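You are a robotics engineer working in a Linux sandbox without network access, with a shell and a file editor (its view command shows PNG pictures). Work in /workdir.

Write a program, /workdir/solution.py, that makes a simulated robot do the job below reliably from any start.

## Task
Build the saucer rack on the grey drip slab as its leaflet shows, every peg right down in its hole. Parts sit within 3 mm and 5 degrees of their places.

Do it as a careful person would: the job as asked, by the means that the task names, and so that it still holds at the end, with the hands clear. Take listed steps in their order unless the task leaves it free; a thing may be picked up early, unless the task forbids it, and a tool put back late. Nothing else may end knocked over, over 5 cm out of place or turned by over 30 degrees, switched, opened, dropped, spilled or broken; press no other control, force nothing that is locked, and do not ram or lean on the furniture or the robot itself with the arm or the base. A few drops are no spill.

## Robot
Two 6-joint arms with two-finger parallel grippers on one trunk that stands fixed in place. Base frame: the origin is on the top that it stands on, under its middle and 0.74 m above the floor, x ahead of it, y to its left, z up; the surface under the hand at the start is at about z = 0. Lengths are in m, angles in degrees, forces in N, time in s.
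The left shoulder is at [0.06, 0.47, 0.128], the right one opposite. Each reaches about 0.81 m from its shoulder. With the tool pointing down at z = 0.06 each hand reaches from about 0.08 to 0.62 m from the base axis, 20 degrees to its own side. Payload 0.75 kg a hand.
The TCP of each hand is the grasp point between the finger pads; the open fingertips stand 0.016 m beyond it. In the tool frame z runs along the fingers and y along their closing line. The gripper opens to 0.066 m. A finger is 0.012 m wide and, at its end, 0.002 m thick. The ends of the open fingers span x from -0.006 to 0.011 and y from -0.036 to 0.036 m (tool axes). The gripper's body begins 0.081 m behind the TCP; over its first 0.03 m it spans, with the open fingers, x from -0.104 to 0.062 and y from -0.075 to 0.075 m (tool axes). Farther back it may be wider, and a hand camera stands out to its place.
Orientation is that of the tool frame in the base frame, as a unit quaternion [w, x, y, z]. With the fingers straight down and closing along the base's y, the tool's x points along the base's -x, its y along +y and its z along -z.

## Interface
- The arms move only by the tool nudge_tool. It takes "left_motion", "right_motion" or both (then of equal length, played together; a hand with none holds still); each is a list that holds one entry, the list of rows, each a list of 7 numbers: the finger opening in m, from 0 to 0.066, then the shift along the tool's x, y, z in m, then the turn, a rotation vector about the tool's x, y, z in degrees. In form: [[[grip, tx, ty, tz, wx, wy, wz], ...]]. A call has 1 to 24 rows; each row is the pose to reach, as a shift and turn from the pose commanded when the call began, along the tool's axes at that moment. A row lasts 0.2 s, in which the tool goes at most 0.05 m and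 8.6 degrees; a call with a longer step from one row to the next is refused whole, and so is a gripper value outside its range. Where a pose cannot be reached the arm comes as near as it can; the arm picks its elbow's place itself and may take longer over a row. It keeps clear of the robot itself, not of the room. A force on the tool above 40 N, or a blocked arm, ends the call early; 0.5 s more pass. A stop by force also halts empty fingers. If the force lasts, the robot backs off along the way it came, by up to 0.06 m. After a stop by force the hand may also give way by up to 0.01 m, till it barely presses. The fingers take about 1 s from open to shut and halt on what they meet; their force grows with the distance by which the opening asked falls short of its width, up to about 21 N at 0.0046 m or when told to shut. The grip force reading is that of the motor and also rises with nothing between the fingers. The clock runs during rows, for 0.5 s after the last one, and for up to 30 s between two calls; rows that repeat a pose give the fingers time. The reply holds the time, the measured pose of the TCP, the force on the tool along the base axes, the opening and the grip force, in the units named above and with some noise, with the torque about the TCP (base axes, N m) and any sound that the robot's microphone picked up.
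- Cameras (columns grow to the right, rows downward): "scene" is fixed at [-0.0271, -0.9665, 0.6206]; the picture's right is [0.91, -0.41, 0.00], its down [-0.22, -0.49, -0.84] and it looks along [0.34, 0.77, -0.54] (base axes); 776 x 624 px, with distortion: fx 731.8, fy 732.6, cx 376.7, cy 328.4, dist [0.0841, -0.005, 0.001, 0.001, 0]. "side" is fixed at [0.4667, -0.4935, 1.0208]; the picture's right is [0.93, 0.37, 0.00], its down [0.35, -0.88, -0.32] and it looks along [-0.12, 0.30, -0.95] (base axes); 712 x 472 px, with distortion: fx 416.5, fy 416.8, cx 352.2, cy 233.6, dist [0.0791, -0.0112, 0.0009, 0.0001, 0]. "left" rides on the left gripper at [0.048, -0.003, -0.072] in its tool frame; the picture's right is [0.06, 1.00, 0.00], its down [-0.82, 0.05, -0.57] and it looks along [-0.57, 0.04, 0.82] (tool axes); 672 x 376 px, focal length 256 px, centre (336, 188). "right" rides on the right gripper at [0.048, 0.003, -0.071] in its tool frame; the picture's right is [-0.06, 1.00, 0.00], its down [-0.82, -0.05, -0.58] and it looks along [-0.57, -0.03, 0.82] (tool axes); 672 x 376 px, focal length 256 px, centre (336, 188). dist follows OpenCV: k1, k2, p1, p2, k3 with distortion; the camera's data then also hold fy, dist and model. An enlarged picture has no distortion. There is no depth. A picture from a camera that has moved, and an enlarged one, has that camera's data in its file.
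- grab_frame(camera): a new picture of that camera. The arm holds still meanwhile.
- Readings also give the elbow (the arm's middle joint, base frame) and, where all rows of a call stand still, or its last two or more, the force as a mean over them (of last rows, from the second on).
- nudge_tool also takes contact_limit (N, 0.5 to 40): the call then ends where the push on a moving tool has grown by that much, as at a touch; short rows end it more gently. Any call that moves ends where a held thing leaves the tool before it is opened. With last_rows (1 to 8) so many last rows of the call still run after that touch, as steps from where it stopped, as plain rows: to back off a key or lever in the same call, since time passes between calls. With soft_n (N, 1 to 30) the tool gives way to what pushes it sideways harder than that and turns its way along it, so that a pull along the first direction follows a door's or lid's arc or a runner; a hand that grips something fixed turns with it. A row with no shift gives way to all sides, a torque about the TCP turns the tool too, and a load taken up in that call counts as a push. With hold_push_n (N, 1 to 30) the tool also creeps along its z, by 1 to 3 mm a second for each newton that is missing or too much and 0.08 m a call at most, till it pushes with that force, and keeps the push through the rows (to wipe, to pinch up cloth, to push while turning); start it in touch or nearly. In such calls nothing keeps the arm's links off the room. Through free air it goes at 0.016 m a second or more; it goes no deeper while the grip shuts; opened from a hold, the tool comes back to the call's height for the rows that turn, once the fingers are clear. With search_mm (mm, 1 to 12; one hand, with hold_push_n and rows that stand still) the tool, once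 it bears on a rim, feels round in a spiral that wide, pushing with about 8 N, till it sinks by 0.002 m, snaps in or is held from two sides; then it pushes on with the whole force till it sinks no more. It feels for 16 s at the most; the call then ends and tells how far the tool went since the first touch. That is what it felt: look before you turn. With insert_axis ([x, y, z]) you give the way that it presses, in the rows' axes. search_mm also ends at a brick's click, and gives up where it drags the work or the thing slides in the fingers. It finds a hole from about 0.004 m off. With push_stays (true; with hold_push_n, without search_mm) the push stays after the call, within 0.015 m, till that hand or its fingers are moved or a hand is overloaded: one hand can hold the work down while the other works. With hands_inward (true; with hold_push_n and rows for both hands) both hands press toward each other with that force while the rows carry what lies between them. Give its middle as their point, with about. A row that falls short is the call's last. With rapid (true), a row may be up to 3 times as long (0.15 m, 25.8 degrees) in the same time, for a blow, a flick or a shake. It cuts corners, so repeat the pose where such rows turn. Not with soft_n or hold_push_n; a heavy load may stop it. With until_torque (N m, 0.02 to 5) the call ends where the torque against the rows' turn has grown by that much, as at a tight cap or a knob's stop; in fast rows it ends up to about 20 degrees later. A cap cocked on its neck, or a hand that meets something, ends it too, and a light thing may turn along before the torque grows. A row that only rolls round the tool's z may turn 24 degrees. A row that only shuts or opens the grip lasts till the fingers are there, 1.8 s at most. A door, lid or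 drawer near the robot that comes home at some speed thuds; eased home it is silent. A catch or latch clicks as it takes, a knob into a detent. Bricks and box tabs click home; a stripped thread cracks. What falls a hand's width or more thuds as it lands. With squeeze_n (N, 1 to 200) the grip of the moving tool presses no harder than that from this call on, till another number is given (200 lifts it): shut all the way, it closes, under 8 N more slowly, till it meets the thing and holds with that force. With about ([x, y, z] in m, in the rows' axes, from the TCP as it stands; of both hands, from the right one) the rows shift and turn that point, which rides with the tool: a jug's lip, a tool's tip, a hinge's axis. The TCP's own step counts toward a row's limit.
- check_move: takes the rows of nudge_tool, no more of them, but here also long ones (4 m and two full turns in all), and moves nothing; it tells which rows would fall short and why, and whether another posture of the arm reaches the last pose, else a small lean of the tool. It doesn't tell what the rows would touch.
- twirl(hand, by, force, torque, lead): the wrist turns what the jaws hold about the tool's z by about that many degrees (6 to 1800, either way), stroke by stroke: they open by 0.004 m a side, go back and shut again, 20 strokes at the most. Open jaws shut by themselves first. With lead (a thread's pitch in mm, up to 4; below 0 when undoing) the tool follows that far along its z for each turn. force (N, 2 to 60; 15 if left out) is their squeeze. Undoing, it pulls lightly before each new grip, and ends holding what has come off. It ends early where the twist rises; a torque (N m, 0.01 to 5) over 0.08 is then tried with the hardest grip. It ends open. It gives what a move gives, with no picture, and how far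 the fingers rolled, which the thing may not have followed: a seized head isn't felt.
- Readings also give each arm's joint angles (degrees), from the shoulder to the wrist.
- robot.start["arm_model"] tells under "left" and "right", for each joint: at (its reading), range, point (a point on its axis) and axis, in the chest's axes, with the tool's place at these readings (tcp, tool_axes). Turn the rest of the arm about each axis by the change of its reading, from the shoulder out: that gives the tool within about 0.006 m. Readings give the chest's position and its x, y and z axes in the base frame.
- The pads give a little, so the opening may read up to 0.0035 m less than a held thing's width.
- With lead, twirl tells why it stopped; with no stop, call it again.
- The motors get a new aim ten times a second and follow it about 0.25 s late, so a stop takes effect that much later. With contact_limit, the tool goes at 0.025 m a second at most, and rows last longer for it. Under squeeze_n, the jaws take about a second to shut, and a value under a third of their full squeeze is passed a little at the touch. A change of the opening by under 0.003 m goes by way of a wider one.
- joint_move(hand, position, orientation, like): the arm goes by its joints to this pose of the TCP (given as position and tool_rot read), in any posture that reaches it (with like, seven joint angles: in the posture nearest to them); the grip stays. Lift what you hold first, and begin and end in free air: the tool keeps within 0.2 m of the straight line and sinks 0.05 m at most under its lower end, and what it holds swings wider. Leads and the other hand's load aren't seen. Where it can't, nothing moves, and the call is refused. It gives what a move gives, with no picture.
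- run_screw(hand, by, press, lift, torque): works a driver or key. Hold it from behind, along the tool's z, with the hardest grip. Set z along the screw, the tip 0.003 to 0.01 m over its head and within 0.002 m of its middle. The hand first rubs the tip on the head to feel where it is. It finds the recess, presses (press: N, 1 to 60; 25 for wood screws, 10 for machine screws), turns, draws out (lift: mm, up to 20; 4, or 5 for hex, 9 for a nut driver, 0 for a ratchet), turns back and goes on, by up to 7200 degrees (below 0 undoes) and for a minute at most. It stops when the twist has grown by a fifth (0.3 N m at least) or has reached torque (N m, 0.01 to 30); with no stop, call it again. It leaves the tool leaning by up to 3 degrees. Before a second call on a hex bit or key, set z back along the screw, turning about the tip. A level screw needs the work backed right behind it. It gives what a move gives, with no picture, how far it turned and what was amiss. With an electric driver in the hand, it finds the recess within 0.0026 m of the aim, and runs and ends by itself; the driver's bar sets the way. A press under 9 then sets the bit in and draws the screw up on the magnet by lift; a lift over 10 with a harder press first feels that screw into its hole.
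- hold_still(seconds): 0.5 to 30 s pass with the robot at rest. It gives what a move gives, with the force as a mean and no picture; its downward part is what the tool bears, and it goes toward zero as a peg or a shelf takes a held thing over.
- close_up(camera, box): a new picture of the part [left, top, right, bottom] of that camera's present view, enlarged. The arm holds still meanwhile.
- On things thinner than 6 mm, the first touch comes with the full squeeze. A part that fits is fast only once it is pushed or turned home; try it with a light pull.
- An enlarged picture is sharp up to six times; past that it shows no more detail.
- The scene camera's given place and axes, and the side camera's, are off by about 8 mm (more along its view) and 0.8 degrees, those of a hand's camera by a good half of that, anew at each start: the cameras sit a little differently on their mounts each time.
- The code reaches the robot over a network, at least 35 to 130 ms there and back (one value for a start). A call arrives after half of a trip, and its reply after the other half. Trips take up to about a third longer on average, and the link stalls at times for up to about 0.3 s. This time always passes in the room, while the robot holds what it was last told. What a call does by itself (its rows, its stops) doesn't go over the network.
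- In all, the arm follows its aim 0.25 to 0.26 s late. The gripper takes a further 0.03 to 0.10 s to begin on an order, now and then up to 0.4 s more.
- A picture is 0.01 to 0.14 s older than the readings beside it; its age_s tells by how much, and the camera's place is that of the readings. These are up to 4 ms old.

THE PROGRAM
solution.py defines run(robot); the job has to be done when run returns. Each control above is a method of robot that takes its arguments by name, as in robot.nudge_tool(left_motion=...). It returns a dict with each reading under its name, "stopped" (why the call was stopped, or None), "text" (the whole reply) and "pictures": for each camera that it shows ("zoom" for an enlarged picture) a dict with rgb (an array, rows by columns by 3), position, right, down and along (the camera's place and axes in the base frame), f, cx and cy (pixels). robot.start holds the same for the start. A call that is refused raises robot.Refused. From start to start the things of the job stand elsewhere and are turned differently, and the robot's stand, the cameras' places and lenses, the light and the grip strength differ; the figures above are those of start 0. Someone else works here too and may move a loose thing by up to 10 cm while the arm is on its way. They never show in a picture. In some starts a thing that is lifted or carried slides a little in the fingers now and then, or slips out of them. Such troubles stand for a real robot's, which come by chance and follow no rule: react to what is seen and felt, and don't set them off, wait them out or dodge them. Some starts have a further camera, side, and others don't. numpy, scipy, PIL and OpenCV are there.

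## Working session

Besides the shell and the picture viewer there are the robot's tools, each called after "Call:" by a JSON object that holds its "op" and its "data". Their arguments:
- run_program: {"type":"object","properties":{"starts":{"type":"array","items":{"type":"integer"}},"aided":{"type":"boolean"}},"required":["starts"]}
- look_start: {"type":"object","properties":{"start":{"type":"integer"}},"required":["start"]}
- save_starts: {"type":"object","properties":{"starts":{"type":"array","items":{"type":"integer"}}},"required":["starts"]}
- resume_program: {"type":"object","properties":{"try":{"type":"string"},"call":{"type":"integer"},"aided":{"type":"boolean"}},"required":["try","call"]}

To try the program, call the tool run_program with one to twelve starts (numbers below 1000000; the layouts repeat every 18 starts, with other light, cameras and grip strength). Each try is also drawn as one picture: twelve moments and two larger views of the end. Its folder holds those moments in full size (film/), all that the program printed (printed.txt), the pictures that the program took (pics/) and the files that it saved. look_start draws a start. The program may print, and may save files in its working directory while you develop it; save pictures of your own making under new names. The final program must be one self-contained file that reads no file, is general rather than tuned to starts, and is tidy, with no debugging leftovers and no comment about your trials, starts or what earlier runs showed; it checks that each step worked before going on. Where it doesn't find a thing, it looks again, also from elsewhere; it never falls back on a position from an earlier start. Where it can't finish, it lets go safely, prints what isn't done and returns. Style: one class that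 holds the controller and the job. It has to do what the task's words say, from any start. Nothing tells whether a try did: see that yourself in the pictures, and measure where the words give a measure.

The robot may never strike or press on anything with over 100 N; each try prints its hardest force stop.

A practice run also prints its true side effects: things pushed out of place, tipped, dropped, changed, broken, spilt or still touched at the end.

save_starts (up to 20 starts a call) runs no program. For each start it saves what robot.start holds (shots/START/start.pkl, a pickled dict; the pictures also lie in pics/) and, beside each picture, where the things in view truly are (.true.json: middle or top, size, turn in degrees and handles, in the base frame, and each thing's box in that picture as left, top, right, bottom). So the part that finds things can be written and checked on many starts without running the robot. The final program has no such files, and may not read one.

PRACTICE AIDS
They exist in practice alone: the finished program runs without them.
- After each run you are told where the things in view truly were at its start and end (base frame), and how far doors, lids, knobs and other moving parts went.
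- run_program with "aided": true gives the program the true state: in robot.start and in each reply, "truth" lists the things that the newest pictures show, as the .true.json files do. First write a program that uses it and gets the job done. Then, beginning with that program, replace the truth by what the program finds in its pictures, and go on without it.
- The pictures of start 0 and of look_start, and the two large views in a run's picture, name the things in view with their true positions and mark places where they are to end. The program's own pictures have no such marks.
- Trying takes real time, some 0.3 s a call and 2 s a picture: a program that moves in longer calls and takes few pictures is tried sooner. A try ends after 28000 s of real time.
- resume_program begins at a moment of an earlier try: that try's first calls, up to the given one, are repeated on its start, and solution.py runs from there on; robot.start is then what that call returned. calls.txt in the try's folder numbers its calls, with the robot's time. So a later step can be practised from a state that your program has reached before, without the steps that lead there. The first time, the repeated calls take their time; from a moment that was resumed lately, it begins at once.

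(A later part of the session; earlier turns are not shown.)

```bash
cd /workdir && sed -n 312,442p src/a_base.py
```

```text
        for side in (-1, 1):
            angle = np.arctan2(towards[1], towards[0]) + side * np.arccos(radius / distance)
            out = np.array([np.cos(angle), np.sin(angle), 0.0])
            pieces.append((np.array([x, y, 0]) + radius * out + heights[:, None] * UP,
                           np.tile(UP, (count, 1)), np.tile(out, (count, 1)), np.full(count, WOOD)))
    count = max(16, int(4 * np.pi * radius / step))
    for height, chamfer, way in ((foot, below, -1), (top, above, 1)):
        rims = [(radius, height - way * chamfer, (1, 0), (1, way)),
                (radius - chamfer, height, (1, way), (0, way))]
        for size, z, face_a, face_b in rims:
            points, tangents, out, kinds = circle(np.array([x, y, z]), size, count, WOOD)
            sight = np.c_[((eye - points) * out).sum(1), (eye - points)[:, 2]]
            keep = (sight @ face_a > 0) != (sight @ face_b > 0)
            out = out * (face_a[0] + face_b[0]) + (face_a[1] + face_b[1]) * UP
            pieces.append((points[keep], tangents[keep], out[keep], kinds[keep]))
    return pieces


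def outline(kind, eye, step):
    """All edge samples of a part seen from eye, in the part's frame."""
    shape, pieces = SHAPES[kind], []
    for low, high in shape.boxes:
        pieces += box_outline(eye, np.array(low) * MM, np.array(high) * MM, shape.edge, 1.5 * step)
    for rod in shape.rods:
        pieces += rod_outline(eye, np.array(rod) * MM, step)
    for x, z, radius in shape.holes:
        if eye[2] > z * MM + 0.3 * np.hypot(eye[0] - x * MM, eye[1]):
            count = int(np.clip(8 * radius * MM / step, 8, 24))
            pieces.append(circle(np.array([x, 0, z]) * MM, radius * MM, count, HOLE))
    return [np.concatenate(column) for column in zip(*pieces)]


def entry(kind, eye, rays, shrink, wood_only=False):
    """For each ray eye + t * ray, the t at which it enters the part, or infinity."""
    shape, first = SHAPES[kind], np.full(len(rays), np.inf)
    rays = np.where(np.abs(rays) < 1e-9, 1e-9, rays)
    for low, high in shape.boxes if shape.edge == WOOD or not wood_only else []:
        a, b = (np.array(low) * MM + shrink - eye) / rays, (np.array(high) * MM - shrink - eye) / rays
        near, far = np.minimum(a, b).max(1), np.maximum(a, b).min(1)
        first = np.where((near < far) & (far > 0), np.minimum(first, near), first)
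    for rod in shape.rods:
        x, y, foot, top, radius, below, above = np.array(rod) * MM
        offset = eye[:2] - (x, y)
        a, b = (rays[:, :2] ** 2).sum(1), rays[:, :2] @ offset
        square = b * b - a * (offset @ offset - (radius - shrink) ** 2)
        root = np.sqrt(np.maximum(square, 0))
        low = (foot + (max(shrink, below) if below else 0) - eye[2]) / rays[:, 2]
        high = (top - max(shrink, above) - eye[2]) / rays[:, 2]
        near = np.maximum((-b - root) / a, np.minimum(low, high))
        far = np.minimum((-b + root) / a, np.maximum(low, high))
        first = np.where((square > 0) & (near < far) & (far > 0), np.minimum(first, near), first)
    return first


def finger_points(points, gap, side):
    return (np.array(points) * MM + [0, gap / 2, 0]) * [1, side, 1]


# ---------------------------------------------------------------- pictures

def table_white(rgb):
    """The colour of the white table top, taken from the bright quarter of a picture."""
    pixels = rgb.reshape(-1, 3)[::5].astype(float)
    brightness = pixels.sum(1)
    return np.median(pixels[brightness >= np.percentile(brightness, 75)], 0)


def camera_pose(picture):
    axes = np.array([picture["right"], picture["down"], picture["along"]]).T
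    return pose(picture["position"], nearest_rotation(axes))


def make_view(picture, white, scale=1.0):
    """A picture as three channels: warmth (red less blue), greenness and brightness."""
    rgb = cv2.resize(picture["rgb"].astype(np.float32), None, fx=scale, fy=scale, interpolation=cv2.INTER_AREA)
    rgb = cv2.GaussianBlur(rgb, (0, 0), 0.7) / np.float32(white)
    channels = np.dstack([rgb[..., 0] - rgb[..., 2], rgb[..., 1] - rgb[..., 0], rgb.mean(2)])
    return Record(channels=channels, focal=scale * picture["f"], size=np.array(rgb.shape[1::-1]),
                  centre=scale * np.array([picture["cx"], picture["cy"]]) - 0.5)


def colour_mask(view, colour):
    """Where a view shows wood, the slab's grey, the holder's teal or the bare table."""
    warm, green, light = np.moveaxis(view.channels, 2, 0)
    if colour == WOOD:
        return (warm > np.clip(light - 0.2, 0.06, 0.25) * light) & (green + 0.85 * warm > -0.01)
    if colour == SLATE:
        return (warm < -0.07 * light) & (warm > -0.35 * light) & (light > 0.27) & (green < 0.06)
    if colour == TEAL:
        return (green > 0.12 * light) & (warm < 0.1 * light) & (-warm < 1.4 * green)
    contrast = cv2.morphologyEx(light, cv2.MORPH_GRADIENT, np.ones((5, 5), np.uint8))
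    return (light > 0.6) & (np.abs(warm) < 0.07) & (np.abs(green) < 0.05) & (contrast < 0.1)


def project(view, points):
    return view.centre + view.focal * points[..., :2] / np.maximum(points[..., 2:], MM)


def sample(image, pixels):
    pixels = pixels.astype(np.float32)
    return cv2.remap(image, pixels[..., 0], pixels[..., 1], cv2.INTER_LINEAR,
                     borderMode=cv2.BORDER_REPLICATE)


def edge_normals(view, points, tangents, outward):
    """The pixels of edge samples given in the camera frame, and their outward normals."""
    pixels = project(view, points)
    normals = (project(view, points + 1e-4 * tangents) - pixels)[:, ::-1] * [1, -1]
    normals /= np.linalg.norm(normals, axis=1, keepdims=True) + 1e-12
    way = (normals * (project(view, points + 1e-4 * outward) - pixels)).sum(1)
    return pixels, normals * np.where(way < 0, -1, 1)[:, None]


def pixel_slopes(view, points, normals):
    """How far a sample moves along its normal for each metre that it moves in the camera frame."""
    depth = points[:, 2:]
    return view.focal / depth * np.c_[normals, -(normals * points[:, :2]).sum(1) / depth[:, 0]]


def find_edges(view, pixels, normals, kinds, reach):
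    """Along each normal: the offset of the best edge of its kind, and its strength from 0 to 1."""
    half = int(np.ceil(np.max(reach))) + 4
    steps = np.arange(-half, half + 1.0)
    kinds, reach = kinds[:, None], np.reshape(reach, (-1, 1))
    aside = normals[:, ::-1] * [1, -1] * np.select([kinds == SLATE, kinds == HOLE], [3.0, 0.4], 1.0)
    lines = pixels[:, None] + steps[:, None] * normals[:, None]
    warm, green, light = np.moveaxis(
        sum(sample(view.channels, lines + k * aside[:, None]) for k in (-1, 0, 1)) / 3, 2, 0)
    cases = [kinds == WOOD, kinds == SLATE, kinds == TEAL]
    signal = np.select(cases, [warm / 0.1, -warm / 0.06, green / 0.07], -light / 0.12)
    fall = signal[:, 2:-4] - signal[:, 4:-2]
```

```bash
cd /workdir && cat src/b_class.py src/c_see.py
```

```text
# ---------------------------------------------------------------- the robot and the job

class RackBuilder:
    """Holds the arms, the estimate of the scene and the steps of the job."""

    def __init__(self, robot):
        self.robot = robot
        self.covariance = np.zeros((0, 0))
        self.frames, self.parts, self.seats, self.cards, self.avoided = [], [], [], [], []
        self.slab, self.unfound, self.bare = None, None, np.zeros(CELLS.shape[:2])
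        self.right, self.left = self.new_arm("right"), self.new_arm("left")

    # ------------------------------------------------------------ the estimate

    def new_slot(self, deviation):
        size = len(self.covariance)
        self.covariance = np.pad(self.covariance, (0, 6))
        self.covariance[size:, size:] = np.diag(deviation ** 2)
        return slice(size, size + 6)

    def new_frame(self, parent, local, deviation, **fields):
        """A frame of the estimate. Its pose is that of its parent, times link, times local."""
        frame = Record(slot=self.new_slot(deviation), parent=parent, link=np.eye(4), local=local, **fields)
        self.frames.append(frame)
        return frame

    def new_part(self, kind, parent, local, deviation):
        part = self.new_frame(parent, local, deviation, kind=kind)
        self.parts.append(part)
        return part

    def forget(self, part):
        """Drops a part from the estimate, with all that stands in it."""
        self.parts = [other for other in self.parts if other is not part and other.parent is not part]

    def known(self, kind):
        return [part for part in self.parts if part.kind == kind]

    def missing(self):
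        return [kind for kind, count in COUNTS.items() for _ in range(count - len(self.known(kind)))]

    def attach(self, frame, parent, local, deviation, about=None):
        """Gives a frame a new parent and forgets what was known about it."""
        frame.parent, frame.local = parent, local
        self.covariance[frame.slot] = self.covariance[:, frame.slot] = 0
        self.loosen(frame, deviation, about)

    def loosen(self, frame, deviation, about=None):
        """Adds doubt about a frame's pose, in its own axes or in those of a pose in its parent."""
        spreads = adjoint(np.eye(4) if about is None else inverse(frame.local) @ about) * deviation
        self.covariance[frame.slot, frame.slot] += spreads @ spreads.T

    def where(self, frame):
        return np.eye(4) if frame is None else self.where(frame.parent) @ frame.link @ frame.local

    def twists(self, frame):
        """How a frame moves in the world (shift of the origin, turn) with each entry of the state."""
        if frame is None:
            return np.zeros((6, len(self.covariance)))
        result = self.twists(frame.parent)
        result[:, frame.slot] = adjoint(self.where(frame))
        if frame is self.right or frame is self.left:
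            _, axes, points = forward(frame, frame.joints + frame.offsets)
            result[:, frame.offset_slot] = (adjoint(frame.parent.local)
                                            @ np.c_[np.cross(points, axes), axes].T)
        return result

    def amend(self, step):
        for frame in self.frames:
            frame.local = frame.local @ from_step(step[frame.slot])
        for arm in (self.right, self.left):
            arm.offsets = arm.offsets + step[arm.offset_slot]
            arm.link = forward(arm, arm.joints + arm.offsets)[0]

    def set_joints(self, arm, joints):
        """Takes a joint reading. The arm's local pose is its play, which fades as the arm moves."""
        kept = np.exp(-np.linalg.norm(joints - arm.joints) / (40 * DEG))
        arm.local = from_step(kept * to_step(arm.local))
        self.covariance[arm.slot] *= kept
        self.covariance[:, arm.slot] *= kept
        self.loosen(arm, np.sqrt(1 - kept ** 2) * ARM_PLAY)
        arm.joints, arm.link = joints, forward(arm, joints + arm.offsets)[0]

    def new_arm(self, name):
        start = self.robot.start
        model = start["arm_model"][name]
        points = np.array(model["point"])
        shoulder, upper = points[1] + start["chest position"], points[3] - points[1]
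        crank = np.arctan2(upper @ np.cross(model["axis"][1], UP), upper[2]) - model["at"][1] * DEG
        base = self.new_frame(None, pose(shoulder), spread((3, 3, 2), 0.6))
        arm = self.new_frame(base, np.eye(4), ARM_PLAY, name=name, shoulder=shoulder, held=None, camera=None)
        arm.upper = np.linalg.norm(upper) * np.array([np.sin(crank), 0, np.cos(crank)])
        arm.fore, arm.hand = np.linalg.norm(points[5] - points[3]), np.linalg.norm(model["tcp"] - points[5])
        arm.limits = np.delete(model["range"], 2, 0) * DEG + [4 * DEG, -4 * DEG]
        arm.limits[4, 0] = 12 * DEG
        arm.offsets, arm.offset_slot = np.zeros(6), self.new_slot(np.array([1.5, 1.2, 1.2, 4, 4, 4]) * DEG)
        reading = pose(model["tcp"] + shoulder - points[1], nearest_rotation(np.transpose(model["tool_axes"])))
        arm.joints = backward(arm, shifted(reading, -shoulder))
        arm.link = forward(arm, arm.joints)[0]
        arm.given_mount = inverse(reading) @ camera_pose(start["pictures"][name])
        arm.gap, arm.grip = start[name + "_finger_gap"], OPEN
        arm.aim, arm.band = arm.joints.copy(), DEAD_BAND.copy()
        arm.doubt = np.array([np.diag([band, 0.3 * band]) ** 2 for band in DEAD_BAND])
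        return arm

    def tool_at(self, arm, joints):
        """The true tool pose at these joint readings."""
        return arm.parent.local @ forward(arm, joints + arm.offsets)[0] @ arm.local

    def joints_for(self, arm, tool):
        """The joint readings at which the tool truly has this pose, or None where it is out of reach."""
        joints = backward(arm, inverse(arm.parent.local) @ tool @ inverse(arm.local))
        if joints is None:
            return None
        joints = joints - arm.offsets
        usable = (joints > arm.limits[:, 0]).all() and (joints < arm.limits[:, 1]).all()
        return joints if usable and joints[2] > 24 * DEG else None

    # ------------------------------------------------------------ moving an arm

    def take_reading(self, arm, reply):
        w, x, y, z = reply[arm.name + "_tool_rot"]
        tool = pose(reply[arm.name + "_position"] - arm.shoulder, Rotation.from_quat([x, y, z, w]).as_matrix())
        self.set_joints(arm, backward(arm, tool))
        arm.gap = reply[arm.name + "_finger_gap"]

    def send(self, arm, aims, grips=None, **options):
        """Plays one row for each aim of the joints. Raises RuntimeError if the call is cut short."""
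        grips = [arm.grip] * len(aims) if grips is None else grips
        for first in range(0, len(aims), 24):
            origin, rows = inverse(forward(arm, arm.aim)[0]), []
            for aim, grip in zip(aims[first:first + 24], grips[first:first + 24]):
                step = to_step(origin @ forward(arm, aim)[0])
                rows.append([float(grip), *step[:3].tolist(), *(step[3:] / DEG).tolist()])
            try:
                reply = self.robot.nudge_tool(**{arm.name + "_motion": [rows]}, **options)
            except self.robot.Refused as refusal:
                raise RuntimeError(f"a move of the {arm.name} arm was refused: {refusal}") from refusal
            arm.aim, arm.grip = aim, grip
            self.take_reading(arm, reply)
            if reply["stopped"] or "out of reach" in reply["text"]:
                arm.aim = arm.joints.copy()
                arm.doubt[:, 0, 0] = (1.5 * DEG) ** 2
                raise RuntimeError(f"the {arm.name} arm was stopped: {reply['stopped'] or 'out of reach'}")
            if arm.held and not arm.grip and not self.holds_it(arm, arm.held):
                raise RuntimeError(f"the {arm.held.kind} has left the fingers")
        return reply

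    def holds_it(self, arm, part):
        return -4.5 < arm.gap / MM - HANDLING[part.kind].width < 2

    def follow(self, arm, legs, speed=1.0, free=True, **options):
        """Moves along legs of joint positions, with each joint's aim ahead by its band of friction."""
        def tool_of(joints):
            return forward(arm, joints)[0]

        start = reached = arm.joints
        aims, way = [], np.zeros(6)
        for leg in legs:
            for point in paced([reached, *leg], tool_of, speed):
                moving = np.abs(point - reached) > 0.04 * DEG
                way, reached = np.where(moving, np.sign(point - reached), way), np.where(moving, point, reached)
                aims += [reached + way * arm.band] if aims else [start + way * arm.band, reached + way * arm.band]
        reply = self.send(arm, within_row_limits([arm.aim, *aims, aims[-1]], tool_of), **options)
        change = 0.01 * np.linalg.norm(reached - start)
        arm.doubt += np.diag([change + 0.04 * DEG, 0.3 * change + 0.01 * DEG]) ** 2
        if free:
            self.learn_friction(arm, way, 0.1 * DEG + 0.15 * np.linalg.norm(aims[-1] - aims[-2]))
        return reply

    def learn_friction(self, arm, way, scatter):
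        """Refines each joint's aim and band from how far it trails the aim after a free move."""
        arm.aim = arm.aim.copy()
        for joint in np.flatnonzero(way):
            slope, doubt = np.array([1.0, way[joint]]), arm.doubt[joint]
            gain = doubt @ slope / (slope @ doubt @ slope + scatter ** 2)
            surprise = arm.aim[joint] - arm.joints[joint] - way[joint] * arm.band[joint]
            arm.aim[joint] -= gain[0] * surprise
            arm.band[joint] = max(arm.band[joint] + gain[1] * surprise, 0)
            arm.doubt[joint] = doubt - np.outer(gain, slope @ doubt)

    def straight(self, arm, start, goal):
        """The joint positions along a straight line of the tool, or None if one is out of reach."""
        distance, angle = apart(start, goal)
        count = 1 + int(distance / (8 * MM) + angle / (5 * DEG))
        path = [self.joints_for(arm, between(start, goal, (k + 1) / count)) for k in range(count)]
        return None if any(joints is None for joints in path) else path

    def go_straight(self, arm, goal, speed=0.5, free=True, **options):
        path = self.straight(arm, self.where(arm), goal)
        if path is None:
            raise RuntimeError(f"the {arm.name} hand cannot reach its goal")
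        return self.follow(arm, [path], speed, free, **options)

    def set_grip(self, arm, opening):
        """Opens or shuts the fingers while the joints rest in the middle of their bands."""
        relax = within_row_limits([arm.aim, arm.joints], lambda joints: forward(arm, joints)[0])
        return self.send(arm, [*relax, *[arm.joints] * 3], [arm.grip] * len(relax) + [opening] * 3)
    # ------------------------------------------------------------ seeing

    def calibrate_camera(self, arm):
        """Finds the camera's true place on the hand from the outlines of the open fingers."""
        picture = self.robot.grab_frame(camera=arm.name)["pictures"][arm.name]
        arm.white = table_white(picture["rgb"])
        mount, share = fit_mount(make_view(picture, arm.white), arm.given_mount, arm.gap)
        if share > 0.5:
            arm.camera = self.new_frame(arm, mount, spread(0.25, 0.2))

    def take_view(self, arm, box=None, scale=1.0):
        """A picture of the hand camera, or an enlarged part of it, with the arm's state at that time."""
        if box is None:
            picture = self.robot.grab_frame(camera=arm.name)["pictures"][arm.name]
        else:
            picture = self.robot.close_up(camera=arm.name, box=box)["pictures"]["zoom"]
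        view = make_view(picture, arm.white, scale)
        view.arm, view.joints = arm, arm.joints
        view.covered = silhouette(view, [apply(inverse(arm.camera.local), finger_points(hull, arm.gap, side))
                                         for hull in FINGER_HULLS for side in (-1, 1)])
        return view

    def camera_of(self, view):
        return self.tool_at(view.arm, view.joints) @ view.arm.camera.local

    def edge_samples(self, view, part):
        """The samples of a part's edges that this view should show, in the part's frame."""
        camera = self.camera_of(view)
        seen = inverse(camera) @ self.where(part)
        eye = inverse(seen)[:3, 3]
        distance = np.linalg.norm(eye - np.clip(eye, *bounds(part.kind)))
        points, tangents, outward, kinds = outline(part.kind, eye, max(5 * distance / view.focal, 0.5 * MM))
        if part is view.arm.held:
            kinds = in_shadow(apply(part.local, points), kinds)
        local = apply(seen, points)
        pixels, normals = edge_normals(view, local, tangents @ seen[:3, :3].T, outward @ seen[:3, :3].T)
        keep = (local[:, 2] > 20 * MM) & in_sight(view, pixels, view.covered)
        columns = [column[keep] for column in (points, tangents, outward, kinds)]
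        if not keep.any():
            return columns
        depth, kinds = local[keep, 2:], kinds[keep]
        beside = [np.c_[(pixels + d * normals - view.centre)[keep] / view.focal, np.ones(keep.sum())] * depth
                  for d in (-2.5, 4)]
        clear = np.ones(keep.sum(), bool)
        for other in [part] + [other for other in self.parts if other is not part]:
            back = inverse(self.where(other)) @ camera
            inner, outer = (rays @ back[:3, :3].T for rays in beside)
            hit = entry(other.kind, back[:3, 3], outer, 0.3 * MM, wood_only=True)
            if other is part:
                clear &= np.isinf(hit) | (kinds == HOLE)
            else:
                clear &= entry(other.kind, back[:3, 3], inner, 0.3 * MM) > 0.985
                clear &= np.where((kinds == HOLE) | (kinds == SHADED), hit > 0.985, np.isinf(hit))
        return [column[clear] for column in columns]

    def measure(self, view, part, samples, doubt):
        """Matches a part's edges with the picture. doubt is the covariance of its pose as seen.

        Returns the information and its pull on that pose, in the part's axes, and which samples match.
        """
        points, tangents, outward, kinds = samples
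        seen = inverse(self.camera_of(view)) @ self.where(part)
        local = apply(seen, points)
        pixels, normals = edge_normals(view, local, tangents @ seen[:3, :3].T, outward @ seen[:3, :3].T)
        slopes = pixel_slopes(view, local, normals) @ seen[:3, :3]
        slopes = np.c_[slopes, np.cross(points, slopes)]
        floor = np.maximum(2.0, EDGE_WIDTH[kinds] * view.focal / local[:, 2])
        reach = np.clip(3 * np.sqrt(np.abs(((slopes @ doubt) * slopes).sum(1))), floor, 12 * floor)
        offsets, strength = find_edges(view, pixels, normals, kinds, reach)
        offsets = offsets - EDGE_BIAS[kinds]
        weights = strength / (1 + (3 * offsets / reach) ** 2) / (0.25 * floor) ** 2
        slopes = np.c_[slopes, np.ones(len(slopes))]
        information, pull = (slopes.T * weights) @ slopes, (slopes.T * weights) @ offsets
        error = MODEL_ERROR * (1 if SHAPES[part.kind].edge == WOOD else 3)
        softening = np.linalg.inv(np.eye(7) + information * error ** 2)
        matched = (strength > 0) & (np.abs(offsets) < 0.75 * floor)
        return (softening @ information)[:6, :6], (softening @ pull)[:6], matched

    def absorb(self, view):
        """Updates the whole estimate from a view."""
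        arm, present = view.arm, view.arm.joints
        self.set_joints(arm, view.joints)
        size = len(self.covariance)
        total, posterior = np.zeros(size), self.covariance
        for round_, share in enumerate((1.0, 0.7, 0.4, 0.2, 0.1, 0.0, 0.0)):
            if round_ % 2 == 0:
                samples = [self.edge_samples(view, part) for part in self.parts]
            information, pull, camera = np.zeros((size, size)), np.zeros(size), self.twists(arm.camera)
            for part, own in zip(self.parts, samples):
                if len(own[0]) >= 6:
                    slopes = adjoint(inverse(self.where(part))) @ (self.twists(part) - camera)
                    doubt = slopes @ (posterior + share ** 2 * self.covariance) @ slopes.T
                    weight, tug, matched = self.measure(view, part, own, doubt)
                    if round_ < 4 or matched.mean() > 0.3:
                        information += slopes.T @ weight @ slopes
                        pull += slopes.T @ tug
            posterior = np.linalg.solve(np.eye(size) + self.covariance @ information, self.covariance)
            step = posterior @ (pull + information @ total) - total
            self.amend(step)
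            total += step
        self.covariance = (posterior + posterior.T) / 2
        self.set_joints(arm, present)

    def agreement(self, views, part, unseen=1.0):
        """The share of a part's edges that the views show where expected; unseen if it is out of sight."""
        matched, kinds = [], []
        for view in views:
            samples = self.edge_samples(view, part)
            if len(samples[0]) >= 6:
                matched += list(self.measure(view, part, samples, np.zeros((6, 6)))[2])
                kinds += list(samples[3])
        matched, holes = np.array(matched, bool), np.array(kinds) == HOLE
        return min((matched[group].mean() for group in (holes, ~holes) if group.sum() >= 15), default=unseen)

    def look(self, arm, box=None):
        view = self.take_view(arm, box)
        self.absorb(view)
        return view

    def check_load(self, arm):
        """Measures how the held part sits in the fingers now."""
        part, view = arm.held, self.take_view(arm)
        local, gain = find_slip(view, arm.camera.local, part.kind, part.local)
        if gain > 5:
            part.local = local
        self.loosen(part, SLIPPED if gain > 5 else CREEP, pose(PAD))
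        self.absorb(view)
        if self.agreement([view], part) < 0.3:
            raise RuntimeError(f"the {part.kind} cannot be made out in the fingers")
        if "peg" in part.kind:
            corners = apply(inverse(arm.camera.local) @ part.local, block(*bounds(part.kind)))
            pixels = np.clip(project(view, corners), 6, view.size - 6)
            self.look(arm, [int(value) for value in (*(pixels.min(0) - 6), *(pixels.max(0) + 6))])
```

```bash
cd /workdir && cat src/d_find.py src/e_plan.py
```

```text
    # ------------------------------------------------------------ finding the parts

    def hide_known(self, views):
        """Marks the pixels of each view that the fingers or known wooden parts account for."""
        for view in views:
            back = inverse(self.camera_of(view))
            bodies = [apply(back @ self.where(part), piece.points) for part in self.parts
                      if SHAPES[part.kind].edge == WOOD for piece in part_solids(part.kind)]
            view.hidden = view.covered | silhouette(view, [body for body in bodies if body[:, 2].min() > 0.02])

    def colour_share(self, views, points, colour, least=0.05):
        """For each point, the share of the views with it in sight that show this colour there."""
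        shown, seen = np.zeros(points.shape[:-1]), np.zeros(points.shape[:-1])
        for view in views:
            camera = self.camera_of(view)
            local, rays = apply(inverse(camera), points), points - camera[:3, 3]
            pixels = project(view, local)
            steep = -rays[..., 2] / np.linalg.norm(rays, axis=-1)
            weight = (in_sight(view, pixels, view.hidden) & (local[..., 2] > 0.03)) * np.clip(4 * steep - 2, 0, 1)
            shown += weight * sample(np.float32(colour_mask(view, colour)), pixels)
            seen += weight
        return shown / np.maximum(seen, least)

    def off_cards(self, points):
        """Which points lie clear of the leaflets."""
        free = np.ones(points.shape[:-1], bool)
        for card in self.cards:
            free &= ((points + (0.01, 0, 0)) @ card.planes[:, :3].T + card.planes[:, 3]).max(-1) > 0
        return free

    def find_slab(self, view):
        """Adds the slab and its seats if a view shows it, turned so that its pins are in their places."""
        self.hide_known([view])
        score, place = best_footprint(self.colour_share([view], CELLS + SLAB_TOP * UP, SLATE), "slab")
        patch = np.mgrid[-12:13, -12:13, 19:20].reshape(3, -1).T
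        pins = np.array([patch + (x, y, 0) for x, y, *_ in SHAPES["pins"].rods]) * MM
        choices = [place, place @ flat(0, 0, 0, np.pi)]
        wood = [self.colour_share([view], apply(choice, pins), WOOD).mean() for choice in choices]
        if score > 0.6 and max(wood) > max(0.02, 2 * min(wood)):
            self.slab = self.new_part("slab", None, choices[np.argmax(wood)], ON_TABLE * (8, 8, 1, 1, 1, 3))
            self.new_part("pins", self.slab, np.eye(4), np.zeros(6))
            self.seats = [new_seat(kind, self.slab, local, HANDLING[kind].depth,
                                   place[:3, 1] if "peg" in kind else None) for kind, local in leaflet_steps()]
            self.absorb(view)

    def find_flat(self, views, kind):
        """Adds a part of this kind that rests flat on the table, if the views show one."""
        if "peg" not in kind:
            shares = []
            for height in (2 * MM, bounds(kind)[1][2] - 2 * MM):
                points = CELLS + height * UP
                share = self.colour_share(views, points, SHAPES[kind].edge)
                if kind == "holder":
                    share += 0.5 * self.colour_share(views, points, WOOD)
                shares.append(share * self.off_cards(points))
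            score, place = best_footprint(np.minimum(*shares), kind)
            if score > 0.5:
                self.new_part(kind, None, place, ON_TABLE)

    def holder_seats(self, kind):
        return [new_seat(kind, holder, flat(*hole), 16) for holder in self.known("holder")
                for hole in HOLDER_HOLES if "peg" in kind]

    def find_seated(self, views, kind):
        """Adds a part of this kind that sits in the holder or in the rack, if the views show one."""
        best = (0.6, None)
        for seat in self.holder_seats(kind) + self.seats:
            if seat.kind == kind and not self.taken(seat):
                core = apply(self.place_of(seat), np.linspace(*HANDLING[kind].core, 12) * MM)
                share = self.colour_share(views, core[None], WOOD, least=1).mean()
                guess = Record(kind=kind, parent=seat.parent, link=np.eye(4), local=seat.local)
                if share > 0.6:
                    best = max(best, (share * self.agreement(views, guess, 0) + 0.3, seat), key=itemgetter(0))
        if best[1]:
            self.new_part(kind, best[1].parent, best[1].local, SEATED)

    def try_pose(self, views, kind, place):
        """Fits a part to the views from a rough pose: how well it agrees then, and its pose."""
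        guess = Record(kind=kind, parent=None, link=np.eye(4), local=place)
        for size in (8, 8, 6, 4, 3, 2, 1, 0.5, 0.5):
            doubt = adjoint(pose(np.mean(bounds(kind), 0))) * spread(size, size)
            information, pull = np.linalg.inv(doubt @ doubt.T), np.zeros(6)
            for view in views:
                samples = self.edge_samples(view, guess)
                if len(samples[0]) >= 6:
                    weight, tug, _ = self.measure(view, guess, samples, doubt @ doubt.T)
                    information, pull = information + weight, pull + tug
            guess.local = guess.local @ from_step(np.linalg.solve(information, pull))
        return self.agreement(views, guess, 0), guess.local

    def find_fallen(self, views, kind):
        """Adds a part of this kind in any pose, where the views agree on wood that nothing explains."""
        if kind != "holder":
            voxels = np.array([CELLS[::2, ::2] + height * UP for height in np.arange(4, 132, 2 * CELL / MM) * MM])
            stray = [(self.colour_share(views, layer, WOOD, least=2) > 0.75) & self.off_cards(layer)
                     for layer in voxels]
            labels = ndimage.label(ndimage.binary_dilation(stray, iterations=2))[0] * np.array(stray)
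            sizes = np.bincount(labels.ravel())[1:]
            fits = [self.try_pose(views, kind, place) for label in np.argsort(-sizes)[:6] if sizes[label] > 15
                    for place in poses_along(voxels[labels == label + 1], kind)]
            score, place = max(fits, key=itemgetter(0), default=(0, None))
            if score > 0.55:
                self.new_part(kind, None, place, spread(1.5, 1.5))

    def find_cards(self, views):
        """Measures the leaflets that lean behind the parts, so that the hand keeps clear of them."""
        features = []
        for view in views:
            grey = np.clip(200 * view.channels[..., 2], 0, 255).astype(np.uint8)
            keys, codes = cv2.SIFT_create(contrastThreshold=0.02).detectAndCompute(grey, np.uint8(~view.covered))
            if len(keys) > 2:
                camera = self.camera_of(view)
                rays = np.c_[(cv2.KeyPoint_convert(keys) - 0.25 - view.centre) / view.focal, np.ones(len(keys))]
                rays = rays / np.linalg.norm(rays, axis=1, keepdims=True) @ camera[:3, :3].T
                features.append(Record(codes=codes, rays=rays, eye=camera[:3, 3]))
        points = np.concatenate([np.zeros((0, 3)), *(triangulate(*pair) for pair in combinations(features, 2))])
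        points = points[(points[:, 0] > 0.45) & (points[:, 0] < 0.8) & (points[:, 2] > 0.022)]
        points = points[np.argsort(points[:, 1])]
        groups = np.split(points, 1 + np.flatnonzero(np.diff(points[:, 1]) > 0.06))
        cards = [leaning_card(group) for group in groups if len(group) >= 12]
        self.cards = [solid(corners) for corners in cards if corners is not None]

    def review(self, views):
        """Updates the estimate from the views and forgets the parts that they do not bear out."""
        for view in views:
            self.absorb(view)
        for part in self.parts:
            if part.kind in COUNTS and self.agreement(views, part) < 0.4:
                self.forget(part)

    def recognise(self, views):
        """Adds the parts that the views show and that the estimate lacks."""
        for view in views:
            if self.slab is None:
                self.find_slab(view)
        if self.slab is None:
            return
        self.review(views)
        if not self.cards:
            self.find_cards(views)
        for finder in (self.find_flat, self.find_seated, self.find_fallen):
            before = self.missing()
            for kind in before:
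                self.hide_known(views)
                finder(views, kind)
            if self.missing() != before:
                self.review(views)
        self.hide_known(views)
        self.bare = np.maximum(self.bare, self.colour_share(views, CELLS, BARE) > 0.5)

    def view_from(self, arm, spots, scale=1.0):
        """Views from those of the spots that the hand has room for."""
        views = []
        for x, y, z, yaw, pitch in spots:
            joints = self.leaning_into_reach(arm, pose((x, y, z), pointing_down(yaw * DEG, pitch * DEG)))
            if joints is not None and clearance(self.hand_body(arm), self.tool_at(arm, joints), self.room()) > 0.015:
                self.travel(arm, self.tool_at(arm, joints))
                if arm.camera is None:
                    self.calibrate_camera(arm)
                if arm.camera is not None:
                    views.append(self.take_view(arm, scale=scale))
        return views

    def search(self):
        """Looks over the table for all that is missing, and again from elsewhere if need be."""
        self.set_grip(self.right, OPEN)
        views = []
        for spots in SEARCH:
            views += self.view_from(self.right, spots)
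            self.recognise(views)
            self.unfound = self.missing()
            if not self.unfound:
                break
        if self.slab is None:
            raise LookupError("the drip slab is nowhere to be seen")

    def ready_left(self):
        """Calibrates the left arm on the parts that the right one has found."""
        self.set_grip(self.left, OPEN)
        for view in self.view_from(self.left, LEFT_VIEWS[:1], scale=0.5):
            self.absorb(view)
        views = self.view_from(self.left, LEFT_VIEWS)
        for view in views:
            self.absorb(view)
        if self.agreement(views, self.slab, 0) < 0.4:
            raise RuntimeError("the left camera does not make out the slab")
    # ------------------------------------------------------------ planning

    def room(self, without=None):
        """All that the hand must keep clear of, as one body."""
        own = [solid(prism(0.02, 0, 0, 0.35, 0.05))]
        for arm in (self.right, self.left):
            x, y, _ = arm.shoulder
            own += [solid(prism(x, y, 0, 0.022, 0.09)), solid(prism(x, y, 0, 0.35, 0.06))]
        return joined([(np.eye(4), own + self.cards)]
                      + [(self.where(part), part_solids(part.kind)) for part in self.parts if part is not without])

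    def hand_body(self, arm):
        """The hand and what it holds, as one body in the tool's frame."""
        load = [(arm.held.local, part_solids(arm.held.kind))] if arm.held else []
        return joined([(np.eye(4), hand_solids(round(arm.gap / MM))), *load])

    def leaning_into_reach(self, arm, tool):
        """The joints for a tool pose, with the tool leant outwards as little as it takes, or None."""
        outward = tool[:3, 3] - arm.shoulder
        axis = np.cross(outward, UP) / np.linalg.norm(outward[:2])
        for lean in np.arange(0, 40, 2) * DEG:
            joints = self.joints_for(arm, pose(tool[:3, 3], turn(lean * axis) @ tool[:3, :3]))
            if joints is not None:
                return joints
        return None

    def column(self, arm, tool, height):
        """Joint positions from a tool pose straight up to a height, or as far as the arm gets."""
        rise, path = max(height - tool[2, 3], 0), []
        for step in np.linspace(0, rise, 1 + int(np.ceil(rise / 0.015))):
            joints = self.leaning_into_reach(arm, shifted(tool, step * UP))
            if joints is None:
                break
            path.append(joints)
        return path

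    def crossings(self, arm, first, last):
        """Ways between two joint positions: the direct one, then ones drawn in towards the shoulder."""
        count = 2 + int(row_lengths([first, last], lambda joints: forward(arm, joints)[0])[0])
        middle = self.tool_at(arm, (first + last) / 2)
        outward = (middle[:3, 3] - arm.shoulder) * (1, 1, 0)
        detours = [self.leaning_into_reach(arm, shifted(middle, (radius / np.linalg.norm(outward) - 1) * outward
                                                        + 0.03 * UP)) for radius in (0.38, 0.28)]
        share = np.linspace(0, 1, 2 * count)[1:, None]
        for via in [(first + last) / 2, *detours]:
            if via is not None:
                yield first + share * (last - first) + 4 * share * (1 - share) * (via - (first + last) / 2)

    def travel(self, arm, goal):
        """Takes the tool up, across and down to a pose, clear of everything that is known."""
        hand, room, start = self.hand_body(arm), self.room(arm.held), self.where(arm)
        ends = [(tool[:2, 3], min(clearance(hand, tool, room), 3 * MM) - MM) for tool in (start, goal)]

        def spare(path):
            worst = 0
            for tool in (self.tool_at(arm, joints) for joints in path):
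                wanted = min(15 * MM, *(gap + 0.2 * np.linalg.norm(tool[:2, 3] - at) for at, gap in ends))
                worst = min(worst, clearance(hand, tool, room) - wanted)
            return worst

        best = (-6 * MM, None)
        for height in max(start[2, 3], goal[2, 3]) + np.arange(0, 0.2, 0.025):
            up, down = self.column(arm, start, height) or [arm.joints], self.column(arm, goal, height)
            if not down:
                break
            for across in self.crossings(arm, up[-1], down[-1]):
                legs = [leg for leg in (up[1:], list(across), down[-2::-1]) if leg]
                margin = spare(across)
                if margin > best[0]:
                    best = max(best, (min(margin, spare(up[1:] + down[1:])), legs), key=lambda pair: pair[0])
                if best[0] == 0:
                    return self.follow(arm, legs)
        if best[1] is None:
            raise RuntimeError(f"the {arm.name} hand has no clear way")
        return self.follow(arm, best[1], 0.6)

    def best_turn(self, arm, kind, places, hold, room, facing=None):
        """Of the poses that a part may have, the one that suits a hold best: its cost and that pose.

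        The hand needs room there and on its way straight up.
        """
        options = []
        for place in places:
            tool = place @ hold
            joints = self.joints_for(arm, tool) if tool[2, 2] < -0.3 else None
            if joints is not None and self.joints_for(arm, shifted(tool, 0.045 * UP)) is not None:
                aside = 0 if facing is None else abs(tool[:3, 1] @ facing)
                strain = max(0, 40 * DEG - joints[2]) + max(0, 30 * DEG - joints[4])
                failed = sum(np.linalg.norm((tool - other)[:2, 3]) < 0.03 and apart(tool, other)[1] < 20 * DEG
                             for other in self.avoided)
                options.append((0.15 * abs(joints[5]) + aside + 3 * strain + 5 * abs(tool[2, 1]) + failed, place))
        hand, best = joined([(np.eye(4), hand_solids(round(opening(kind) / MM)))]), (np.inf, None)
        for cost, place in sorted(options, key=lambda option: option[0]):
            if cost >= best[0]:
                break
            tool, gap = above_floor(place @ hold, place, kind), np.inf
            for lift in (0, 0.015, 0.03, 0.045):
                gap = min(gap, clearance(hand, shifted(tool, lift * UP), room)) if gap > MM else gap
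            cost += 4 * max(0, 1 - gap / (6 * MM)) ** 2
            if gap > MM and cost < best[0]:
                best = cost, place
        return best

    def place_of(self, seat):
        return self.where(seat.parent) @ seat.local

    def plan(self, arm, part, start, seat):
        """The cheapest way for an arm to take a part from a pose to a seat."""
        starts = [start @ twin for twin in twins(part.kind, with_flips=True)]
        goals = [self.place_of(seat) @ twin for twin in twins(part.kind)]
        room, best = self.room(part), Record(cost=np.inf)
        for cost, hold in holds(part.kind):
            if cost >= best.cost:
                break
            pick_cost, place = self.best_turn(arm, part.kind, starts, hold, room)
            if cost + pick_cost < best.cost:
                cost += pick_cost + self.best_turn(arm, part.kind, goals, hold, room, seat.facing)[0]
                if cost < best.cost:
                    best = Record(cost=cost, arm=arm, part=part, seat=seat, hold=hold,
                                  twin=inverse(start) @ place)
        return best

    def resting_places(self, arm, part):
        """Seats where an arm could put a part down for a while: in the holder, else on bare table."""
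        seats = [seat for seat in self.holder_seats(part.kind) if not self.taken(seat)]
        postures = [np.eye(4)]
        if "peg" in part.kind:
            postures.insert(0, from_step([-bounds(part.kind)[1][2] / 2, 0, 5 * MM, 0, 90 * DEG, 0]))
        outline_kind, spots = "bar" if "peg" in part.kind else part.kind, []
        for yaw in np.arange(0, 360, 45) * DEG:
            near = beyond_footprint(outline_kind, kernel_offsets(outline_kind) @ turn(yaw * UP)[:2, :2]) < 0.012
            bare = cv2.filter2D(self.bare, -1, near / near.sum(), borderType=cv2.BORDER_CONSTANT) > 0.9
            spots += [flat(x, y, 0, yaw) for x, y, _ in CELLS[::15, ::15][bare[::15, ::15]]
                      if 0.1 < x < 0.5 and y > -0.48]
        middle, room = (arm.shoulder + self.right.shoulder) / 2 + (0.25, 0.05, 0), self.room(part)
        spots.sort(key=lambda spot: np.linalg.norm((spot[:3, 3] - middle)[:2]))
        body = joined([(np.eye(4), part_solids(part.kind))])
        for posture in postures:
            places = (spot @ posture for spot in spots)
            free = (place for place in places if clearance(body, shifted(place, 8 * MM * UP), room) > 10 * MM)
            seats += [new_seat(part.kind, None, place, 0) for place in islice(free, 0, 60, 3)]
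        return seats

    def relay(self, part, seat, limit):
        """A move to a resting place from where the right hand can fit a part for less than limit."""
        moves = []
        for arm in (self.right, self.left):
            start, room = self.where(part), self.room(part)
            starts = [start @ twin for twin in twins(part.kind, with_flips=True)]
            if all(cost + self.best_turn(arm, part.kind, starts, hold, room)[0] >= limit
                   for cost, hold in holds(part.kind)):
                continue
            for rest in self.resting_places(arm, part):
                first = self.plan(arm, part, start, rest)
                if first.cost < limit:
                    second = self.plan(self.right, part, self.place_of(rest), seat)
                    moves += [(first.cost + second.cost, first)] * bool(second.cost < limit)
                if len(moves) > 3:
                    break
            if moves:
                return min(moves, key=lambda move: move[0])[1]
        return None
```

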